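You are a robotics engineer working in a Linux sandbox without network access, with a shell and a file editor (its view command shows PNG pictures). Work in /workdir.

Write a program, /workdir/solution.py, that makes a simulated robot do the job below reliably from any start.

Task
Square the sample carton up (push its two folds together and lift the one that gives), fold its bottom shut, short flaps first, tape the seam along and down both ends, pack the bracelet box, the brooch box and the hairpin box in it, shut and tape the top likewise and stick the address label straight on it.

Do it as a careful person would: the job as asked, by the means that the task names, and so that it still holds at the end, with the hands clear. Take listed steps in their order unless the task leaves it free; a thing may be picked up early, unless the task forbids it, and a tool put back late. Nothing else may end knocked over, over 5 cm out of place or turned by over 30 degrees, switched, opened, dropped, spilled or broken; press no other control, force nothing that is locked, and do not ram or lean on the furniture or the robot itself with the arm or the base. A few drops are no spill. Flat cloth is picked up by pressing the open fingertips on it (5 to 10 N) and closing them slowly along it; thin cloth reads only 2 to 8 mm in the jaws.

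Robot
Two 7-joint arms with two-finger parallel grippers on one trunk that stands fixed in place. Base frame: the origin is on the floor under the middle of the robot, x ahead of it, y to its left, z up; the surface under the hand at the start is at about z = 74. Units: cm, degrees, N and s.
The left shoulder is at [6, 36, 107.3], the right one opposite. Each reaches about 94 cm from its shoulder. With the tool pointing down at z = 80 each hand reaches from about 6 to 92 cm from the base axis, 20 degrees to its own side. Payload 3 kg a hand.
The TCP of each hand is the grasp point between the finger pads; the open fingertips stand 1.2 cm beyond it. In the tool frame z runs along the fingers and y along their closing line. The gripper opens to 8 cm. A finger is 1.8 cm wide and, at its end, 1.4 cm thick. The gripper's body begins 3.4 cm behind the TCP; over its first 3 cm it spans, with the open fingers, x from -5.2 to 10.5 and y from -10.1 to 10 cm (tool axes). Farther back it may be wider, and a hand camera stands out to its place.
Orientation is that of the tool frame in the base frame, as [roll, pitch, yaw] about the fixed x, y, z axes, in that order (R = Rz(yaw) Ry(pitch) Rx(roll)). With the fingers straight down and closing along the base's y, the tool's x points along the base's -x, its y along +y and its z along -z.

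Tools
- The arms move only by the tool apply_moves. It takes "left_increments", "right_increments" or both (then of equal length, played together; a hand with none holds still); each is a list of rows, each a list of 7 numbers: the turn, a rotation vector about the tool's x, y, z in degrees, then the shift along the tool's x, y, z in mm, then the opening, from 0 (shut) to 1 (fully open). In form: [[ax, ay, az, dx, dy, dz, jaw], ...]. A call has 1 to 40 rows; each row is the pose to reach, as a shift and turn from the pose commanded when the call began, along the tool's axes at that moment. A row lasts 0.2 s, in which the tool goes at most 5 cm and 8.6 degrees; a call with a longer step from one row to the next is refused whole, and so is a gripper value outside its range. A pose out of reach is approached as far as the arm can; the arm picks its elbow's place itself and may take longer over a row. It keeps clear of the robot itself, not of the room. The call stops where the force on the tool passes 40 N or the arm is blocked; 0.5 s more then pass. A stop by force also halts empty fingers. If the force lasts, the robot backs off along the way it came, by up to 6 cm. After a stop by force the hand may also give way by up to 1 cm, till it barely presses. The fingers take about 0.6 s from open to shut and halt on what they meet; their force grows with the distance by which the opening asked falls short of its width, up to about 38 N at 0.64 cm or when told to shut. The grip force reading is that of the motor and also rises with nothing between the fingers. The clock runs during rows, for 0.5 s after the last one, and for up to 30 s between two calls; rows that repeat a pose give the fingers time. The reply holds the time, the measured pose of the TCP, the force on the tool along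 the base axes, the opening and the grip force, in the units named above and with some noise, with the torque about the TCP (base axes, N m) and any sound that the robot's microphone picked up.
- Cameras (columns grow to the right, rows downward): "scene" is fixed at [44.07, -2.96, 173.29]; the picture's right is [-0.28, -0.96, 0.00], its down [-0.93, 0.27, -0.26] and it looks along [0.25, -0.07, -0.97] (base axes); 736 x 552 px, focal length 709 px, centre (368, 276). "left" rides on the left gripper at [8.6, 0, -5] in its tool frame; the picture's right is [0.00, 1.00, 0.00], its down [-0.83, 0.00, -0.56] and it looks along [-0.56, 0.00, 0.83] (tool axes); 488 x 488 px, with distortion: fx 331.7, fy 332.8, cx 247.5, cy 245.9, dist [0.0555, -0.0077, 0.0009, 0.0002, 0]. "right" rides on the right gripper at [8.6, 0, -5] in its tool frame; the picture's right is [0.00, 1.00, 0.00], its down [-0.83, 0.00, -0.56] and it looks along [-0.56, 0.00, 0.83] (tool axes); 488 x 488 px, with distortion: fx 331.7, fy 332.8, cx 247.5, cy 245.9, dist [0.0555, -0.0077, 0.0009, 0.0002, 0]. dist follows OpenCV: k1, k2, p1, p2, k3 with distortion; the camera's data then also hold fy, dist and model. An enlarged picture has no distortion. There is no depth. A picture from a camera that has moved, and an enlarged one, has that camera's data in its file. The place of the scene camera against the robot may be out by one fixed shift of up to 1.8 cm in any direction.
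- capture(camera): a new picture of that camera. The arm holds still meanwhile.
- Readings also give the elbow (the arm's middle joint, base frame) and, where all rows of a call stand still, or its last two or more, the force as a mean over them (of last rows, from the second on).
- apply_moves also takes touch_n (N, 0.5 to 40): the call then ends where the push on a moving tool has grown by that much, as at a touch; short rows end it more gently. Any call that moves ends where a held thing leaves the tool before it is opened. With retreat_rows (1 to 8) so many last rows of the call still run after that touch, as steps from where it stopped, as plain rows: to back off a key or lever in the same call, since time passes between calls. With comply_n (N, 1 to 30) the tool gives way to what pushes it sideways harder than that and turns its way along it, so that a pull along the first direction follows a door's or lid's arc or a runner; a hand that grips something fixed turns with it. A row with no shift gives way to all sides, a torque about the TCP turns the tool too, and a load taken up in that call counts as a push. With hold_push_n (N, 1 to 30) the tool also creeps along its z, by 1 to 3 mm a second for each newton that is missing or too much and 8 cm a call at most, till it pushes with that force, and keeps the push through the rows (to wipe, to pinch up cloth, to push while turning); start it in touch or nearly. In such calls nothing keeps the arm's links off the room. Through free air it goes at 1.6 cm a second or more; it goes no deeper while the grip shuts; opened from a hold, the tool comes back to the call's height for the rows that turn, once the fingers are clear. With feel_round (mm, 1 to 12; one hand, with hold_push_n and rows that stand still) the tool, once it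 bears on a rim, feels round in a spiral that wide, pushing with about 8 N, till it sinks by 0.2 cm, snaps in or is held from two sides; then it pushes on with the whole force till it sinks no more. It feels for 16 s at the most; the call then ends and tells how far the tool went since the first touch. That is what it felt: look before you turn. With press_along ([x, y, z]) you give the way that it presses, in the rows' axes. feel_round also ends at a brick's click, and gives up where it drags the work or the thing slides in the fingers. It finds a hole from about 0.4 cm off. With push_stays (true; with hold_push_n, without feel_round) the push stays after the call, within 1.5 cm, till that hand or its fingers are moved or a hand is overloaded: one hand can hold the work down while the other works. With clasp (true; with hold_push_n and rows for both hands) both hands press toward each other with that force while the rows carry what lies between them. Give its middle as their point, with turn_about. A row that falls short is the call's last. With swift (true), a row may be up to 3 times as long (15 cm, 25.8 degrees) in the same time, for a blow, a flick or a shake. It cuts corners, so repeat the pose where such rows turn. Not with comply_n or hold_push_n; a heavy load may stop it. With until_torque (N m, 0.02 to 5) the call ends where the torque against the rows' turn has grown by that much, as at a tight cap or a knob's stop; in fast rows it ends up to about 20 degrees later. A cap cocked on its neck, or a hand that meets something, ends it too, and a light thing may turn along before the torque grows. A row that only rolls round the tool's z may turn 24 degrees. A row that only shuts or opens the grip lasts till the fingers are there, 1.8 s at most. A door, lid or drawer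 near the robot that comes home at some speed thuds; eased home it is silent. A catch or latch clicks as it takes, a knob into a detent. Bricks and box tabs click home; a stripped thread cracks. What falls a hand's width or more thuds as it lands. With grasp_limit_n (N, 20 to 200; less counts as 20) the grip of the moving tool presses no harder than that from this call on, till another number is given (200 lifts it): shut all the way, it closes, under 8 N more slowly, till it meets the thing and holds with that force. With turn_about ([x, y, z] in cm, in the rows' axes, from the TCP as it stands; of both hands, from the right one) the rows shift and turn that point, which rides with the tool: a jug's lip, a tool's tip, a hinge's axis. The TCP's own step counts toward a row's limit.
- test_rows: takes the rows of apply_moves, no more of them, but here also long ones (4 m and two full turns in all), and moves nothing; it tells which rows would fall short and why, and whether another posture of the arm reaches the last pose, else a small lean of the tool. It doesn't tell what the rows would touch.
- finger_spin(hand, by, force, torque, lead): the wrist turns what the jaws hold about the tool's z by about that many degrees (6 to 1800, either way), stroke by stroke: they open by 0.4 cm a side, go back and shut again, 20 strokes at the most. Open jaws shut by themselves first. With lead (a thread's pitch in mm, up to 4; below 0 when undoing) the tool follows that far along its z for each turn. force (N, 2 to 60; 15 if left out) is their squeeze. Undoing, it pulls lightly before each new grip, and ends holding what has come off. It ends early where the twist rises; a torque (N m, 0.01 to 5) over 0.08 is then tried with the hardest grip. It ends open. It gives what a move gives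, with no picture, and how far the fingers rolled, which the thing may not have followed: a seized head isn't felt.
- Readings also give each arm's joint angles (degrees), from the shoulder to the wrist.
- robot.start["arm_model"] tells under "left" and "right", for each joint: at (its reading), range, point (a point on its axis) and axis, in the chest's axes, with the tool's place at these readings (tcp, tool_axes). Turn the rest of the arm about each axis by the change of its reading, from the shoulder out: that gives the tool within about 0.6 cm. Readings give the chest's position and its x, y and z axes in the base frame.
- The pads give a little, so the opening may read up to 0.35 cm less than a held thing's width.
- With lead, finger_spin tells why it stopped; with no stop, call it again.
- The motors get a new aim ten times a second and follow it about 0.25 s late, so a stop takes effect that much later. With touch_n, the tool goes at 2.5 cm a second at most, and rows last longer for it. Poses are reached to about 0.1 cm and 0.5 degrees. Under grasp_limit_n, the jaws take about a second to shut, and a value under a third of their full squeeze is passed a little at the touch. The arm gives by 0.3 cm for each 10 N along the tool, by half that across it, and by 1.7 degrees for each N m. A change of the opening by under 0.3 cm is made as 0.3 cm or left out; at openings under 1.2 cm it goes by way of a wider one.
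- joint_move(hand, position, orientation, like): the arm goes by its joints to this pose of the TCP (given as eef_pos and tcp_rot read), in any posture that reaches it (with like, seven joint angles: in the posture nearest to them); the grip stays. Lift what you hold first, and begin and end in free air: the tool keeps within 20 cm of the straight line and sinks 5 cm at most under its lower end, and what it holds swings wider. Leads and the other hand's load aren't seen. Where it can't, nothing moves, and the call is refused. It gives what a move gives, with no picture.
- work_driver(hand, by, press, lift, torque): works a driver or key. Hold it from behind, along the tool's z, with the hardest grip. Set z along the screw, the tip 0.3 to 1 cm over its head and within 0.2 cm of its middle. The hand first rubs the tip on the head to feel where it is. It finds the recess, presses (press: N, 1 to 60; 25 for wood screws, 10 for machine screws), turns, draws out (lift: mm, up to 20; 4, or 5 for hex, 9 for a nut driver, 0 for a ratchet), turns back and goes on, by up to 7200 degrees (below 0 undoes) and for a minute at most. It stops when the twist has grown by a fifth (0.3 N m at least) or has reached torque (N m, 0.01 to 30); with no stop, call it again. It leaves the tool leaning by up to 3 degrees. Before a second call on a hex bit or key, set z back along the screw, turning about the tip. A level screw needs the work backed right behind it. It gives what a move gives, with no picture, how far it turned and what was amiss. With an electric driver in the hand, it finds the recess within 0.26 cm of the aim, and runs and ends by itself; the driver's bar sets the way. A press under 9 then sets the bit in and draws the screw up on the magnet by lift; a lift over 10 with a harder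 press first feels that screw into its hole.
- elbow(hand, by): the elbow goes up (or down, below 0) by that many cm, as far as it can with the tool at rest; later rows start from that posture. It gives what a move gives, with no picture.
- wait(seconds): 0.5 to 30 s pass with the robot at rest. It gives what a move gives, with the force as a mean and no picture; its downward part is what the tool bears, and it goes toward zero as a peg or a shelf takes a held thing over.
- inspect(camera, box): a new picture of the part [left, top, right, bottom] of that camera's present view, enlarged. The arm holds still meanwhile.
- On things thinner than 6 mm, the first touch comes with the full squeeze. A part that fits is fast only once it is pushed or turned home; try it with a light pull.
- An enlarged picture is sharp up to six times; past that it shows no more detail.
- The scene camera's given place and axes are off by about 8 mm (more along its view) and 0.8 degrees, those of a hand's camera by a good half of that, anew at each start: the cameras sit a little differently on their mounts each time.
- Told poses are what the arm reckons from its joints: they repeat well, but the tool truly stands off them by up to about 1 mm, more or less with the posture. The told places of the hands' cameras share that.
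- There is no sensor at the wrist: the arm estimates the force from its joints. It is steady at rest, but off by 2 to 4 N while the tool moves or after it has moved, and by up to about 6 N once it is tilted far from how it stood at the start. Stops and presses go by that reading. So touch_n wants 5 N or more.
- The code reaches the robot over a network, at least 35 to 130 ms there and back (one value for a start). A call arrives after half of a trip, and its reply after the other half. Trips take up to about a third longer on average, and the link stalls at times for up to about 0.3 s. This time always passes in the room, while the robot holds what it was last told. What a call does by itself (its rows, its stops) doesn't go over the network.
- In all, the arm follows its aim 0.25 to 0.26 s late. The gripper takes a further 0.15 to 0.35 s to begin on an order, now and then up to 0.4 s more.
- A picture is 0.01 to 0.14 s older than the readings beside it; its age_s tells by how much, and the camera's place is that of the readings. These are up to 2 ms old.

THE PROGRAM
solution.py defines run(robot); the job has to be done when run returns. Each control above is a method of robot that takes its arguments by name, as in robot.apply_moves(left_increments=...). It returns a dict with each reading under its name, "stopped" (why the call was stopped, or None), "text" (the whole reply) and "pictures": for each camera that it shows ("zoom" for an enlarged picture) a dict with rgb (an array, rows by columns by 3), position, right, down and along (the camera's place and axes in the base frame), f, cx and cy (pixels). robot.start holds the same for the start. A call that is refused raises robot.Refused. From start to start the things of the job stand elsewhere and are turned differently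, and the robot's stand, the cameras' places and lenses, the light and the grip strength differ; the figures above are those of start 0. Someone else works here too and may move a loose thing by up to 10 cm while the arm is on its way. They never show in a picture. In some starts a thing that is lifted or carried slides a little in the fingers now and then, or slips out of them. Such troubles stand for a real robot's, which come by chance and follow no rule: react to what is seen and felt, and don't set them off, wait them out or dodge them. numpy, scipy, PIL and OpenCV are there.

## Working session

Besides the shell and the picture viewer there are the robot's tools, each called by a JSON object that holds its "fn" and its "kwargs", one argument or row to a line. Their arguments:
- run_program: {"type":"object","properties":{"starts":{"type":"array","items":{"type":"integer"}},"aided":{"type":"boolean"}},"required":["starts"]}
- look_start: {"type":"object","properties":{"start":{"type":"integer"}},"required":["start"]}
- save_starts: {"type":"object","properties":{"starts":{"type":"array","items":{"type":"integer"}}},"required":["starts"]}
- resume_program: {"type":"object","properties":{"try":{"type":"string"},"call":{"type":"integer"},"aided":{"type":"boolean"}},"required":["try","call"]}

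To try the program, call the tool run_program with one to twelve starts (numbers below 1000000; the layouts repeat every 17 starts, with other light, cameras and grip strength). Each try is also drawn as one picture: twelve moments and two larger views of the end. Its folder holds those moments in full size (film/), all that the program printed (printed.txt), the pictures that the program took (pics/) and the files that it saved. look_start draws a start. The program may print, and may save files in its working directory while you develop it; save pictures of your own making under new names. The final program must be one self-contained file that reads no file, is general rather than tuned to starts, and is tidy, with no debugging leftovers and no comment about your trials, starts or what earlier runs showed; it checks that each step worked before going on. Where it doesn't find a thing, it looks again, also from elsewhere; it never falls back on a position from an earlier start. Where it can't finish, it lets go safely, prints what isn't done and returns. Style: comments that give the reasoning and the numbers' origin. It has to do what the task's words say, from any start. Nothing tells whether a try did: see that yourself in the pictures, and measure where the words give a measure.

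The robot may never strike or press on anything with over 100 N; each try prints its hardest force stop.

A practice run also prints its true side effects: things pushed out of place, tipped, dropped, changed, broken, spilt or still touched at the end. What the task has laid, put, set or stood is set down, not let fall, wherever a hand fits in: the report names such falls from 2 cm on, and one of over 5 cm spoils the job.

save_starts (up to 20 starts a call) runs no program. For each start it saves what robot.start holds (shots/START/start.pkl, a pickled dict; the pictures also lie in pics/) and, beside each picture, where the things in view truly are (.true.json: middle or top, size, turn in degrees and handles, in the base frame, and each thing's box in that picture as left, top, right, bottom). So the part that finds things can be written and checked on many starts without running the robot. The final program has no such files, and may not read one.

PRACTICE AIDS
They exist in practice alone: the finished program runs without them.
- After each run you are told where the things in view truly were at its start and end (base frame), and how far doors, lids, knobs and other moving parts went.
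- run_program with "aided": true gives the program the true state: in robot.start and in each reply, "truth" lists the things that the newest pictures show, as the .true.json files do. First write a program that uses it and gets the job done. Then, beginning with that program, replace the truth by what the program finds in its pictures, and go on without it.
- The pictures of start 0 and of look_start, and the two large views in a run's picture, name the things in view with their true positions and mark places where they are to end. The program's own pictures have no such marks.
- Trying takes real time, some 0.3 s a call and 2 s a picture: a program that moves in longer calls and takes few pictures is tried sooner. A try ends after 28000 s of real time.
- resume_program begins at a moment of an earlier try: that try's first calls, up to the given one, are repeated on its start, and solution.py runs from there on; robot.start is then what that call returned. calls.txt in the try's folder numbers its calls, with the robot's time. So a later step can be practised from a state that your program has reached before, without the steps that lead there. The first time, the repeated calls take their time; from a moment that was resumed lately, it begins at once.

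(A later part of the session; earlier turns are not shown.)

View /workdir/view/m1.jpg

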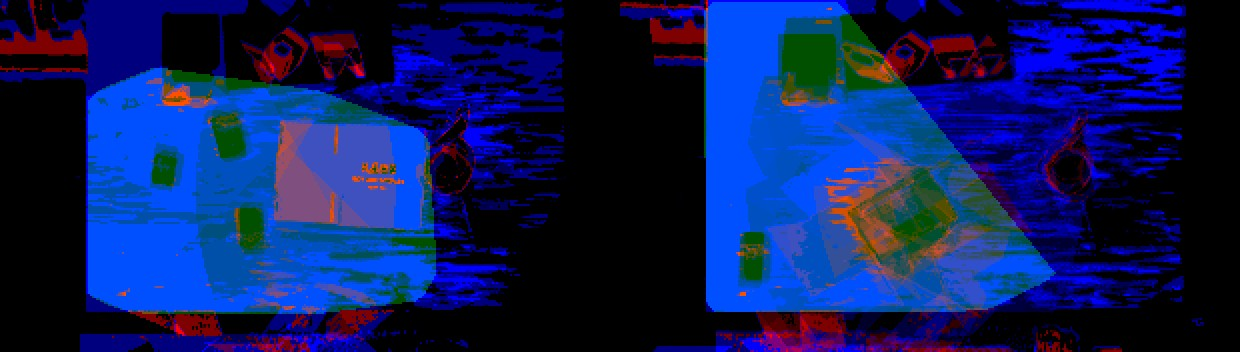

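```bash
cd /workdir && wc -l src/*.py dev.py && cat src/a_base.py
```

```text
   362 src/a_base.py
   204 src/b_things.py
   464 src/c_eyes.py
   989 src/d_job.py
   182 dev.py
  2201 total
"""Set up a folding carton, pack three gift boxes in it, tape it shut and label it.

Lengths are in cm, angles in degrees, forces in N, all in the robot's base frame.
Everything is found with the two hand cameras, which are first calibrated on the table.
"""
import contextlib
import copy
import functools
import itertools
import math
from dataclasses import dataclass, field, replace

import cv2
import numpy as np
from scipy import ndimage
from scipy.optimize import least_squares
from scipy.spatial import ConvexHull
from scipy.spatial.transform import Rotation

X, Y, Z = np.eye(3)
HANDS = ('left', 'right')
OTHER = {'left': 'right', 'right': 'left'}
TABLE = 74.0
SHOULDER = {'left': np.array([6.0, 36.0, 107.3]), 'right': np.array([6.0, -36.0, 107.3])}
OPEN = 8.0      # the jaws' full opening
TIP = 1.2       # the fingertips stand this far beyond the TCP


class Snag(Exception):
    """A step did not go as planned."""


# ---------------------------------------------------------------- geometry

def vec(*values):
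    return np.array(values, float)


def first(items):
    return items[0]


def unit(v):
    return np.asarray(v, float) / np.linalg.norm(v)


def level(v):
    return vec(v[0], v[1], 0)


def sind(angle):
    return math.sin(math.radians(angle))


def cosd(angle):
    return math.cos(math.radians(angle))


def wrap(angle, period=360):
    return (angle + period / 2) % period - period / 2


def direction(heading):
    return vec(cosd(heading), sind(heading), 0)


def heading_of(v):
    return math.degrees(math.atan2(v[1], v[0]))


def turned(axis, angle):
    return cv2.Rodrigues(unit(axis) * math.radians(angle))[0]


def rotvec(R):
    return Rotation.from_matrix(R).as_rotvec(degrees=True)


def angle_between(Ra, Rb):
    return float(np.linalg.norm(rotvec(Ra.T @ Rb)))


def tool(toward, lean, camera):
    """Tool axes: fingers leaning from straight down toward a level direction, camera (tool x) on a given side."""
    z = toward * sind(lean) - Z * cosd(lean)
    x = unit(camera - z * (camera @ z))
    return np.column_stack([x, np.cross(z, x), z])


def upright(camera):
    """Tool axes with the fingers straight down."""
    return tool(X, 0, camera)


@dataclass
class Pose:
    """A place and axes; for a hand also the opening of its jaws (None leaves it as it is)."""
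    p: np.ndarray
    R: np.ndarray
    gap: float = None

    def __add__(self, shift):
        return Pose(self.p + shift, self.R, self.gap)

    def __matmul__(self, other):
        return Pose(self.p + self.R @ other.p, self.R @ other.R, other.gap)

    def inverse(self):
        return Pose(-self.R.T @ self.p, self.R.T)

    def place(self, points):
        return np.asarray(points, float) @ self.R.T + self.p

    def at_height(self, z):
        return Pose(vec(self.p[0], self.p[1], z), self.R, self.gap)

    def opened(self, gap):
        return Pose(self.p, self.R, gap)

    @property
    def heading(self):
        return heading_of(self.R[:, 0])

    @property
    def angles(self):
        return Rotation.from_matrix(self.R).as_euler('xyz', degrees=True)


def lying_at(p, heading):
    return Pose(np.asarray(p, float), turned(Z, heading))


def posed(p, angles):
    """The pose with this roll, pitch and yaw."""
    return Pose(np.asarray(p, float), Rotation.from_euler('xyz', angles, degrees=True).as_matrix())


def tip_at(point, R, edge, gap):
    """The pose that puts the fingertips' end, `edge` along tool x from their middle, on a point."""
    return Pose(point - R @ vec(edge, 0, TIP), R, gap)


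def patch(middle, heading, length, width):
    """A block over a rectangle of the table."""
    return lying_at(level(middle) + TABLE * Z, heading), vec(length, width, 20)


def clearance(points, blocks):
    """Least distance from points to blocks (pose of the middle, size); below 0 inside one."""
    least = math.inf
    for pose, size in blocks:
        q = np.abs((points - pose.p) @ pose.R) - np.asarray(size) / 2
        least = min(least, (np.linalg.norm(np.maximum(q, 0), axis=1) + np.minimum(q.max(axis=1), 0)).min())
    return least


# ---------------------------------------------------------------- arms

class Arms:
    """Moves in the base frame, on top of the robot's tool-frame rows."""

    PARK = {'left': Pose(vec(45, 42, 108), upright(-X)), 'right': Pose(vec(45, -45, 108), upright(-X))}

    def __init__(self, robot):
        self.robot = robot
        self.readings = robot.start
        self.sounds = []
        self.dropped = False        # whether a held thing has left the fingers
        self.aim = {hand: self.pose(hand) for hand in HANDS}

    def call(self, control, **arguments):
        reply = getattr(self.robot, control)(**arguments)
        if 'left_eef_pos' in reply:
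            self.readings = reply
        self.dropped |= 'left the tool' in (reply.get('stopped') or '')
        for line in reply['text'].splitlines():
            if line.startswith('heard:'):
                self.sounds += line[6:].replace(',', ' ').split()
        return reply

    def pose(self, hand):
        return posed(self.readings[hand + '_eef_pos'], self.readings[hand + '_tcp_rot']).opened(self.width(hand))

    def width(self, hand):
        return self.readings[hand + '_gripper_width']

    def force(self, hand):
        return vec(*self.readings[hand + '_ft_force'])

    def wait(self, seconds):
        self.call('wait', seconds=seconds)

    def rows(self, ways, step, turn):
        """Cut the hands' ways into equally many poses, each within step and turn of the last."""
        rows = {hand: [self.aim[hand]] for hand in ways}
        for goals in zip(*ways.values()):
            legs = {hand: (rows[hand][-1], goal) for hand, goal in zip(ways, goals)}
            count = max(1, *(math.ceil(max(np.linalg.norm(b.p - a.p) / step, angle_between(a.R, b.R) / turn) - 1e-6)
                             for a, b in legs.values()))
            for hand, (a, b) in legs.items():
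                swing, gap = rotvec(a.R.T @ b.R), a.gap if b.gap is None else b.gap
                for t in np.arange(1, count + 1) / count:
                    R = a.R @ Rotation.from_rotvec(swing * t, degrees=True).as_matrix()
                    rows[hand].append(Pose(a.p + t * (b.p - a.p), R, a.gap + t * (gap - a.gap)))
        return {hand: poses[1:] for hand, poses in rows.items()}

    def move(self, ways, step=3.0, turn=7.0, settle=0, **options):
        """Go through poses ({hand: pose or list}) in straight lines; True if a touch that was asked for came."""
        rows = self.rows({hand: way if isinstance(way, list) else [way] for hand, way in ways.items()}, step, turn)
        rows = {hand: poses + poses[-1:] * settle for hand, poses in rows.items()}
        for row in range(0, len(next(iter(rows.values()))), 40):
            increments = {}
            for hand, poses in rows.items():
                back = self.aim[hand].inverse()
                increments[hand + '_increments'] = [
                    [*map(float, rotvec(q.R)), *map(float, 10 * q.p), float(np.clip(q.gap / OPEN, 0, 1))]
                    for q in (back @ pose for pose in poses[row:row + 40])]
            stopped = self.call('apply_moves', **increments, **options)['stopped']
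            for hand, poses in rows.items():
                self.aim[hand] = poses[row:row + 40][-1]
            short = [hand for hand in rows if np.linalg.norm(self.pose(hand).p - self.aim[hand].p) > 1.6
                     or angle_between(self.pose(hand).R, self.aim[hand].R) > 6]
            if stopped or short:
                for hand in rows:
                    self.aim[hand] = self.pose(hand).opened(self.aim[hand].gap)
                if stopped and 'touch_n' in options and 'as was asked' in stopped:
                    return True
                raise Snag(stopped or f'the {short[0]} hand fell short of its pose')
        return False

    def go(self, hand, way, **options):
        return self.move({hand: way}, **options)

    def shift(self, hand, by, **options):
        return self.go(hand, self.aim[hand] + by, **options)

    def grip(self, hand, gap, **options):
        self.aim[hand] = self.aim[hand].opened(gap)
        self.go(hand, self.aim[hand], settle=5, **options)

    def within_reach(self, hand, pose):
        """The pose, drawn toward the shoulder where the reach ends."""
        while self.spare_reach(hand, pose) < -0.5:
            pose += unit(level(SHOULDER[hand] - pose.p)) / 2
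        return pose

    def column(self, hand, pose, z):
        """The way up from a pose to height z."""
        return [self.within_reach(hand, pose.at_height(height))
                for height in np.linspace(pose.p[2], z, math.ceil((z - pose.p[2]) / 4) + 1)[1:]]

    def follow(self, ways, **options):
        """Move along ways of unequal length; a hand that is through waits at its end."""
        ways = {hand: way for hand, way in ways.items() if way}
        if ways:
            count = max(map(len, ways.values()))
            self.move({hand: way + way[-1:] * (count - len(way)) for hand, way in ways.items()}, **options)

    def rise(self, z, *hands):
        self.follow({hand: self.column(hand, self.aim[hand], z) for hand in hands if self.aim[hand].p[2] < z - 1}, step=4.5)

    def unwind(self, hand, z):
        """Raise the whole arm about its shoulder. That works even where the wrist's joints are at their limits."""
        shoulder = lying_at(SHOULDER[hand], 0)
        way = [self.aim[hand]]
        axis = np.cross(way[0].p - shoulder.p, Z)
        while way[-1].p[2] < z:
            way.append(shoulder @ Pose(0 * X, turned(axis, 3)) @ shoulder.inverse() @ way[-1])
        self.go(hand, way)

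    @staticmethod
    def posture(hand, pose):
        """Joint angles near the usual elbow-up posture for a pose."""
        side = 1 if hand == 'left' else -1
        bearing = heading_of(pose.p - SHOULDER[hand])
        tilt = Rotation.align_vectors([-Z], [pose.R[:, 2]])[0]
        # Joint 7 runs from -209 to 119 and follows the tool's yaw against the arm's bearing.
        roll = wrap(side * (heading_of(-tilt.apply(pose.R[:, 0])) - bearing) + 45) - 45
        return [-side * bearing, 15, 0, 120, 0, 50, roll]

    def swing(self, hand, pose, like=None):
        """Go by the joints, which also sets the arm's posture."""
        reply = self.call('joint_move', hand=hand, position=[float(x) for x in pose.p],
                          orientation=[float(x) for x in pose.angles],
                          like=[float(x) for x in like or self.posture(hand, pose)])
        self.aim[hand] = (self.pose(hand) if reply['stopped'] else pose).opened(self.aim[hand].gap)
        if reply['stopped']:
            raise Snag(reply['stopped'])

    def lower_elbow(self, hand, z):
        """In straight moves the elbow creeps upward, which takes the wrist through its singular posture."""
        by = z - self.readings[hand + '_elbow'][2]
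        if by < -2:
            self.call('elbow', hand=hand, by=float(by))

    def hop(self, goals, high, like=None):
        """Up, across by the joints and straight down to the goals."""
        self.rise(high, *goals)
        ways = {hand: self.column(hand, goal, max(high, goal.p[2]))[::-1] + [goal] for hand, goal in goals.items()}
        # The hand whose goal lies clearer of the other hand goes first.
        order = sorted(goals, key=lambda hand: -np.linalg.norm(ways[hand][0].p - self.aim[OTHER[hand]].p))
        for hand in order:
            try:
                self.swing(hand, ways[hand][0], like and like.get(hand))
            except self.robot.Refused:
                # No direct way: a hand that is still to move steps aside, and this one starts afresh.
                for other in order[order.index(hand):][::-1]:
                    self.swing(other, self.PARK[other].at_height(high))
                self.swing(hand, ways[hand][0], like and like.get(hand))
        self.follow({hand: way for hand, way in ways.items()
                     if len(way) > 1 or way[0].gap not in (None, self.aim[hand].gap)}, step=4.5)

    def crossing(self, hand, goal):
        """A straight way to the goal on which the hand spins in the sense that its last joint has room for."""
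        start, side = self.aim[hand], 1 if hand == 'left' else -1
        spin = (side * (self.posture(hand, goal)[6] - self.posture(hand, start)[6])
                + heading_of(goal.p - SHOULDER[hand]) - heading_of(start.p - SHOULDER[hand]))
        lean = Rotation.from_matrix((turned(Z, spin) @ start.R).T @ goal.R).as_rotvec()
        return [Pose(start.p + t * (goal.p - start.p), turned(Z, t * spin) @ start.R @ cv2.Rodrigues(t * lean)[0], start.gap)
                for t in np.linspace(0, 1, 17)]

    def carry(self, hand, goal, load, blocks):
        """Take a load (points in the tool's axes) to over the goal, no higher than it must go: it might slip."""
        way = self.crossing(hand, goal)
        points = np.vstack([part - pose.p[2] * Z for pose in way for part in (pose.place(load), self.outline(hand, pose))])
        z = max(way[0].p[2], goal.p[2])
        while clearance(points + z * Z, blocks) < 1.5 and z < 125:
            z += 1
        self.go(hand, [self.within_reach(hand, pose.at_height(z)) for pose in way], step=2.5, settle=1)

    def park(self, *hands, high=108):
        self.hop({hand: self.PARK[hand].at_height(high) for hand in hands
                  if np.linalg.norm(self.aim[hand].p - self.PARK[hand].at_height(high).p) > 1}, high)

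    def give_way(self, hand, point):
        """Park a hand, and farther out if the other one is to work at a point on its side."""
        if abs(point[1] - self.PARK[hand].p[1]) > 32:
            self.park(hand)
        else:
            self.hop({hand: self.PARK[hand] + vec(-10, math.copysign(23, self.PARK[hand].p[1]), 4)}, 108)

    def outline(self, hand, pose):
        """Points on the outside of a hand and its wrist, for judging room."""
        half = pose.gap / 2
        points = [(x, y, z) for x in (-2, 2) for y in np.linspace(-10.1, 10.1, 9) for z in (-3.4, -10)]
        points += [(x, y, z) for x, z in ((-5.2, -4.2), (6.7, -3.2), (10.5, -3.2)) for y in (-1.7, 0, 1.7)]
        points += [(x, s * (half + y), z) for x in (-0.9, 0.9) for s in (-1, 1) for y, z in ((1.4, TIP), (2.6, -3.4))]
        # The wrist's housing begins 11 cm behind the TCP, on the side of the shoulder; the forearm bulges toward the other arm.
        aside = unit(np.cross(pose.R[:, 2], SHOULDER[hand] - pose.p))
        inward, inner = np.cross(aside, pose.R[:, 2]), aside if hand == 'right' else -aside
        housing = [pose.p - back * pose.R[:, 2] + d * inward + s * inner
                   for d in (4, 8, 12, 17) for s, back in ((-5, 11), (0, 11), (5, 11), (9, 14), (13.5, 14))]
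        return np.vstack([pose.place(points), housing])

    def spare_roll(self, hand, pose):
        """How much farther the last joint could turn in the usual posture."""
        return 164 - abs(self.posture(hand, pose)[6] + 45)

    @staticmethod
    def spare_reach(hand, pose):
        """How much farther the wrist, 21 cm behind the TCP, could go from the shoulder."""
        return 78.5 - np.linalg.norm(pose.p - 21 * pose.R[:, 2] - SHOULDER[hand])
```

```bash
cd /workdir && cat src/b_things.py
```

```text
# ---------------------------------------------------------------- the things' shapes

@dataclass
class Shape:
    """What a camera sees of a thing: solid blocks (pose of the middle, size), further lines, spots of one colour.

    covers are blocks that only hide what lies behind them.
    """
    blocks: list
    lines: list = ()
    colour: str = 'wood'
    spots: np.ndarray = field(default_factory=lambda: np.zeros((0, 3)))
    covers: list = ()

    def at(self, pose):
        return Shape([(pose @ block, size) for block, size in self.blocks], [pose.place(line) for line in self.lines],
                     self.colour, pose.place(self.spots), [(pose @ block, size) for block, size in self.covers])

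    def strokes(self):
        """The two ends of every short piece of the edges."""
        lines = [pose.place(line) for pose, size in self.blocks for line in block_edges(*size)] + list(self.lines)
        return np.vstack([line[:-1] for line in lines]), np.vstack([line[1:] for line in lines])

    def hides(self, points, eye):
        """Whether a block lies between each point and the eye."""
        hidden = np.zeros(len(points), bool)
        for pose, size in (*self.blocks, *self.covers):
            start, ray, half = (points - pose.p) @ pose.R, (eye - points) @ pose.R + 1e-9, np.asarray(size) / 2 - 0.02
            crossings = np.sort([(-half - start) / ray, (half - start) / ray], axis=0)
            hidden |= np.maximum(crossings[0].max(axis=1), 0) < np.minimum(crossings[1].min(axis=1), 1)
        return hidden


@functools.cache
def block_edges(*size):
    return [np.linspace(corner, corner + size[axis] * np.eye(3)[axis], round(size[axis]) + 1)
            for corner in np.array(list(itertools.product((-0.5, 0.5), repeat=3))) * size
            for axis in range(3) if corner[axis] < 0 and size[axis] > 1]


def block(middle, size):
    return lying_at(middle, 0), size


def ring(middle, radius, start=0, end=360):
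    angles = np.linspace(start, end, round(radius * (end - start) / 45) + 5)
    return np.array([middle + radius * direction(angle) for angle in angles])


def polygon(corners):
    return np.vstack([np.linspace(a, b, round(np.linalg.norm(b - a)) + 1) for a, b in zip(corners, corners[1:] + corners[:1])])


def spots(middle, length, width, count=6):
    steps = np.linspace(-0.5, 0.5, count)
    return np.array([middle + vec(length * x, width * y, 0) for x in steps for y in steps])


# Colours, as the logarithms of red over green and of blue over green, less those of the table's wood.
PALETTE = {'wood': (0, 0), 'card': (0.11, -0.17), 'print': (0.32, -0.23), 'tape': (0.24, -0.68), 'red': (1.0, 0),
           'white': (-0.13, 0.26), 'blue': (-0.48, 0.62), 'bracelet': (0.3, 1.1), 'brooch': (-0.21, 0.03),
           'hairpin': (-0.09, -0.19)}

# The carton, measured between the middles of its card: hinge to hinge, wall height, flap length, thickness.
LONG, WIDE, WALL, FLAP, CARD = 22.36, 15.36, 9.6, 7.5, 0.36
SHORT_FLAPS, LONG_FLAPS = ('left', 'right'), ('near', 'far')

# Gift boxes: length, width, height. A box's axes run along these three from its middle.
BOXES = {'bracelet': vec(10.5, 5.0, 3.2), 'brooch': vec(7.5, 5.2, 3.6), 'hairpin': vec(9.5, 4.4, 3.0)}

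# The tape gun's axes: from the handle's middle toward the nose, to the roll's side, and away from the steel plate.
ROLL, ROLLER = vec(13.0, 2.65, 0), vec(23.2, -3.2, 0)       # their middles; the radii are 5.35 and 1.2
NOSE_TIP = vec(24.4, 0, -2.9)       # how far the nose and the plate stand out
TAIL = vec(-3.4, 0, 0)
HANDLE = block((0.7, 0, 0), (12.85, 2.0, 2.45))
PLATE = polygon([vec(u, v, -2.9) for u, v in ((5.3, 4), (16, 4), (24.2, -3.2), (23.5, -4.2), (19, -3.1), (5.3, -1.55))])
GUN_BODY = block((14.85, 1.8, -0.25), (19.1, 12.4, 5.3))
GUN_OUTLINE = np.vstack([ring(ROLL, 5.35), PLATE, np.linspace(-5.7 * X, 5 * X, 6)])
GUN_LEVEL = TABLE + 2.9     # the handle's height when it lies on its plate

# Its blue parts are the handle and the roll's hub. Three crossed blocks stand for the round roll.
GUN = Shape([HANDLE], [ring(ROLL + w * Z, radius) for w in (2.4, -2.4) for radius in (5.35, 3.64)]
            + [ring(ROLLER + (0.3, 0.1, 2.4), 1.2), PLATE], 'blue',
            np.vstack([spots(ROLL + 2.4 * Z, 4.4, 4.4, 4)] + [spots(out * Z, 10, 1, 4) @ turned(X, angle) for angle, out in (
                (0, 1.25), (90, 1.02), (180, 1.25), (270, 1.02))]),
            [(lying_at(ROLL, angle), (7.5, 7.5, 4.8)) for angle in (0, 30, 60)] + [block((11, 1.2, -2.7), (11.4, 5.5, 0.4))])
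# Seen from ahead, the tape's two edges on their way to the roller.
GUN_NOSE = Shape([], [np.linspace((19, -4.2, w), (23.2, -4.4, w), 9) for w in (-2.4, 2.4)], 'tape',
                 spots(0 * X, 2.5, 4, 4) @ turned(X, 90) + (21.8, -4.4, 0))


def on_its_plate(gun):
    return gun.R[2, 2] > cosd(5) and gun.p[2] < GUN_LEVEL + 1


def gun_grip(slide=0.0, turn=0.0):
    """The hand's pose in the gun's axes. It leans so that the handle's tail bears on it: the gun is nose-heavy.

    The jaws leave the gun free to slide along itself and to turn about that tail.
    """
    tail = vec(-3.2, 0, 1.2)
    return Pose(tail + slide * X, turned(Y, turn)) @ Pose(vec(5.27, 0, 0.08) - tail, tool(X, 27, X))


# The label lies on its feeder and overhangs it. Its axes: from its middle away from the overhang, to the left, up.
LABEL, FEEDER = vec(11.4, 7.6), vec(11.8, 12.0, 7.5)
BARE_LABEL = Shape([block((0, 0, 0), (11.6, 7.7, 0.06))], (), 'white', spots(0.05 * Z, 10.4, 6.6))
FED_LABEL = replace(BARE_LABEL, blocks=BARE_LABEL.blocks + [block((3.05, 0, -3.87), (10.75, 11.8, 7.25))])

# The leaflet is a tent of card. Its axes: from the middle of its front edge to the back, to the left, up.
PANEL = Pose(vec(4.82, 0, 13.25), turned(Y, -70))
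LEAFLET = Shape([(PANEL, (28.2, 42, 0.1))], (), 'white', PANEL.place(spots(0.1 * Z, 26, 40, 12)))

# The open fingers' sharp edges, in the tool's axes: the tip, both sides of the light back, and the dark pad's foot.
FINGERS = Shape([], [np.linspace(*np.multiply(ends, (1, side, 1)), 12) for side in (-1, 1) for ends in (
    ((0.9, 4.2, 1), (0.9, 5.3, 1)), ((0.9, 4.9, 0.9), (0.9, 4.9, -0.5)), ((0.9, 5.4, 0.9), (0.9, 5.4, -0.5)),
    ((0.9, 4.9, -0.5), (-0.9, 4.9, -0.5)))])


def box_shape(name, on_side=False):
    """A box shows its lid, which ends half a centimetre over the table. It has its colour all round."""
    length, width, height = BOXES[name]
    top = spots(width / 2 * Z, length - 1, height - 1) @ turned(X, 90) if on_side else spots(height / 2 * Z, length - 1, width - 1)
    return Shape([block((0, 0, 0.2), (length, width, height - 0.6))], (), name, top)


@dataclass
class Carton:
    """Where the carton is and how it is folded.

    It lies (on a long wall), stands bottom up (on its open top flaps) or stands upright (on its shut bottom).
    a runs along the seam from the left end to the right one, n across it to the far side.
    skew is the angle from a to the end walls. flaps are the upper four: 0 stands open, 90 is shut.
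    """
    c: np.ndarray
    heading: float
    stage: str = 'lying'
    skew: float = 2.0
    flaps: dict = field(default_factory=lambda: dict.fromkeys(SHORT_FLAPS + LONG_FLAPS, 0.0))

    @property
    def a(self):
        return direction(self.heading)

    @property
    def n(self):
        return direction(self.heading + 90)

    @property
    def rim(self):
        """Height of the long flaps' hinges; the short flaps hinge one thickness lower."""
        return TABLE + WALL + (FLAP + 0.1 if self.stage == 'bottom up' else CARD / 2)

    @property
    def height(self):
        if self.stage == 'lying':
            return TABLE + CARD + WIDE * sind(self.skew)
        return self.rim + FLAP * max(0, *(cosd(angle) for angle in self.flaps.values()))

    @property
    def loose(self):
        """The angles that may have changed and that can be seen."""
        if self.skew < 80:
            return ('skew',)
        return LONG_FLAPS if self.flaps['near'] > 20 else ('skew',) + SHORT_FLAPS + LONG_FLAPS

    def inward(self, side):
        return {'left': self.a, 'right': -self.a, 'near': self.n, 'far': -self.n}[side]

    def folded(self, **flaps):
        return replace(self, flaps={**self.flaps, **flaps})

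    def shape(self):
        """Four walls with a flap at either end; the hinges between the walls lie on their inner faces."""
        lower = 90 if self.stage == 'upright' else 0
        across, blocks = direction(self.skew), []
        for side, along, middle, length in (('near', X, -7.5 * across, 22), ('far', -X, 7.5 * across, 22),
                                            ('left', -across, -11 * X, 15), ('right', across, 11 * X, 15)):
            inward = np.cross(Z, along)
            wall = Pose(middle - CARD / 2 * inward, np.column_stack([along, inward, Z]))
            height = WALL - 2 * CARD * (side in SHORT_FLAPS)
            blocks.append((wall, (length - 0.2, CARD, height)))
            for up, angle in ((1, self.flaps[side]), (-1, lower)):
                hinge = Pose(up * height / 2 * Z, turned(X, -up * angle))
                blocks.append((wall @ hinge @ lying_at(up * FLAP / 2 * Z, 0), (length - 2 * CARD, CARD, FLAP)))
        if self.stage == 'lying':
            # The far wall is on top and shows its print.
            return Shape(blocks, (), 'print', spots(0 * X, 9, 4) @ turned(X, 90) + 7.5 * across + CARD * Y).at(
                Pose(self.c + (TABLE + CARD + 7.5 * sind(self.skew)) * Z, np.column_stack([self.a, Z, -self.n])))
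        return Shape(blocks).at(lying_at(self.c + (self.rim - WALL / 2) * Z, self.heading))

    def solids(self):
        """Blocks that a hand has to keep clear of."""
        size = vec(LONG + CARD, WIDE + CARD, self.rim - TABLE)
        body = [(lying_at(self.c + (TABLE + size[2] / 2) * Z, self.heading), size)] if self.skew > 80 else []
        return self.shape().blocks + body

    def on_flap(self, side, angle, out, face):
        """A point on a long flap at this angle, `out` from its hinge, on its inner (1) or outer (-1) face."""
        m = self.inward(side)
        along, normal = m * sind(angle) + Z * cosd(angle), m * cosd(angle) - Z * sind(angle)
        return self.c - WIDE / 2 * m + self.rim * Z + out * along + face * CARD / 2 * normal
```

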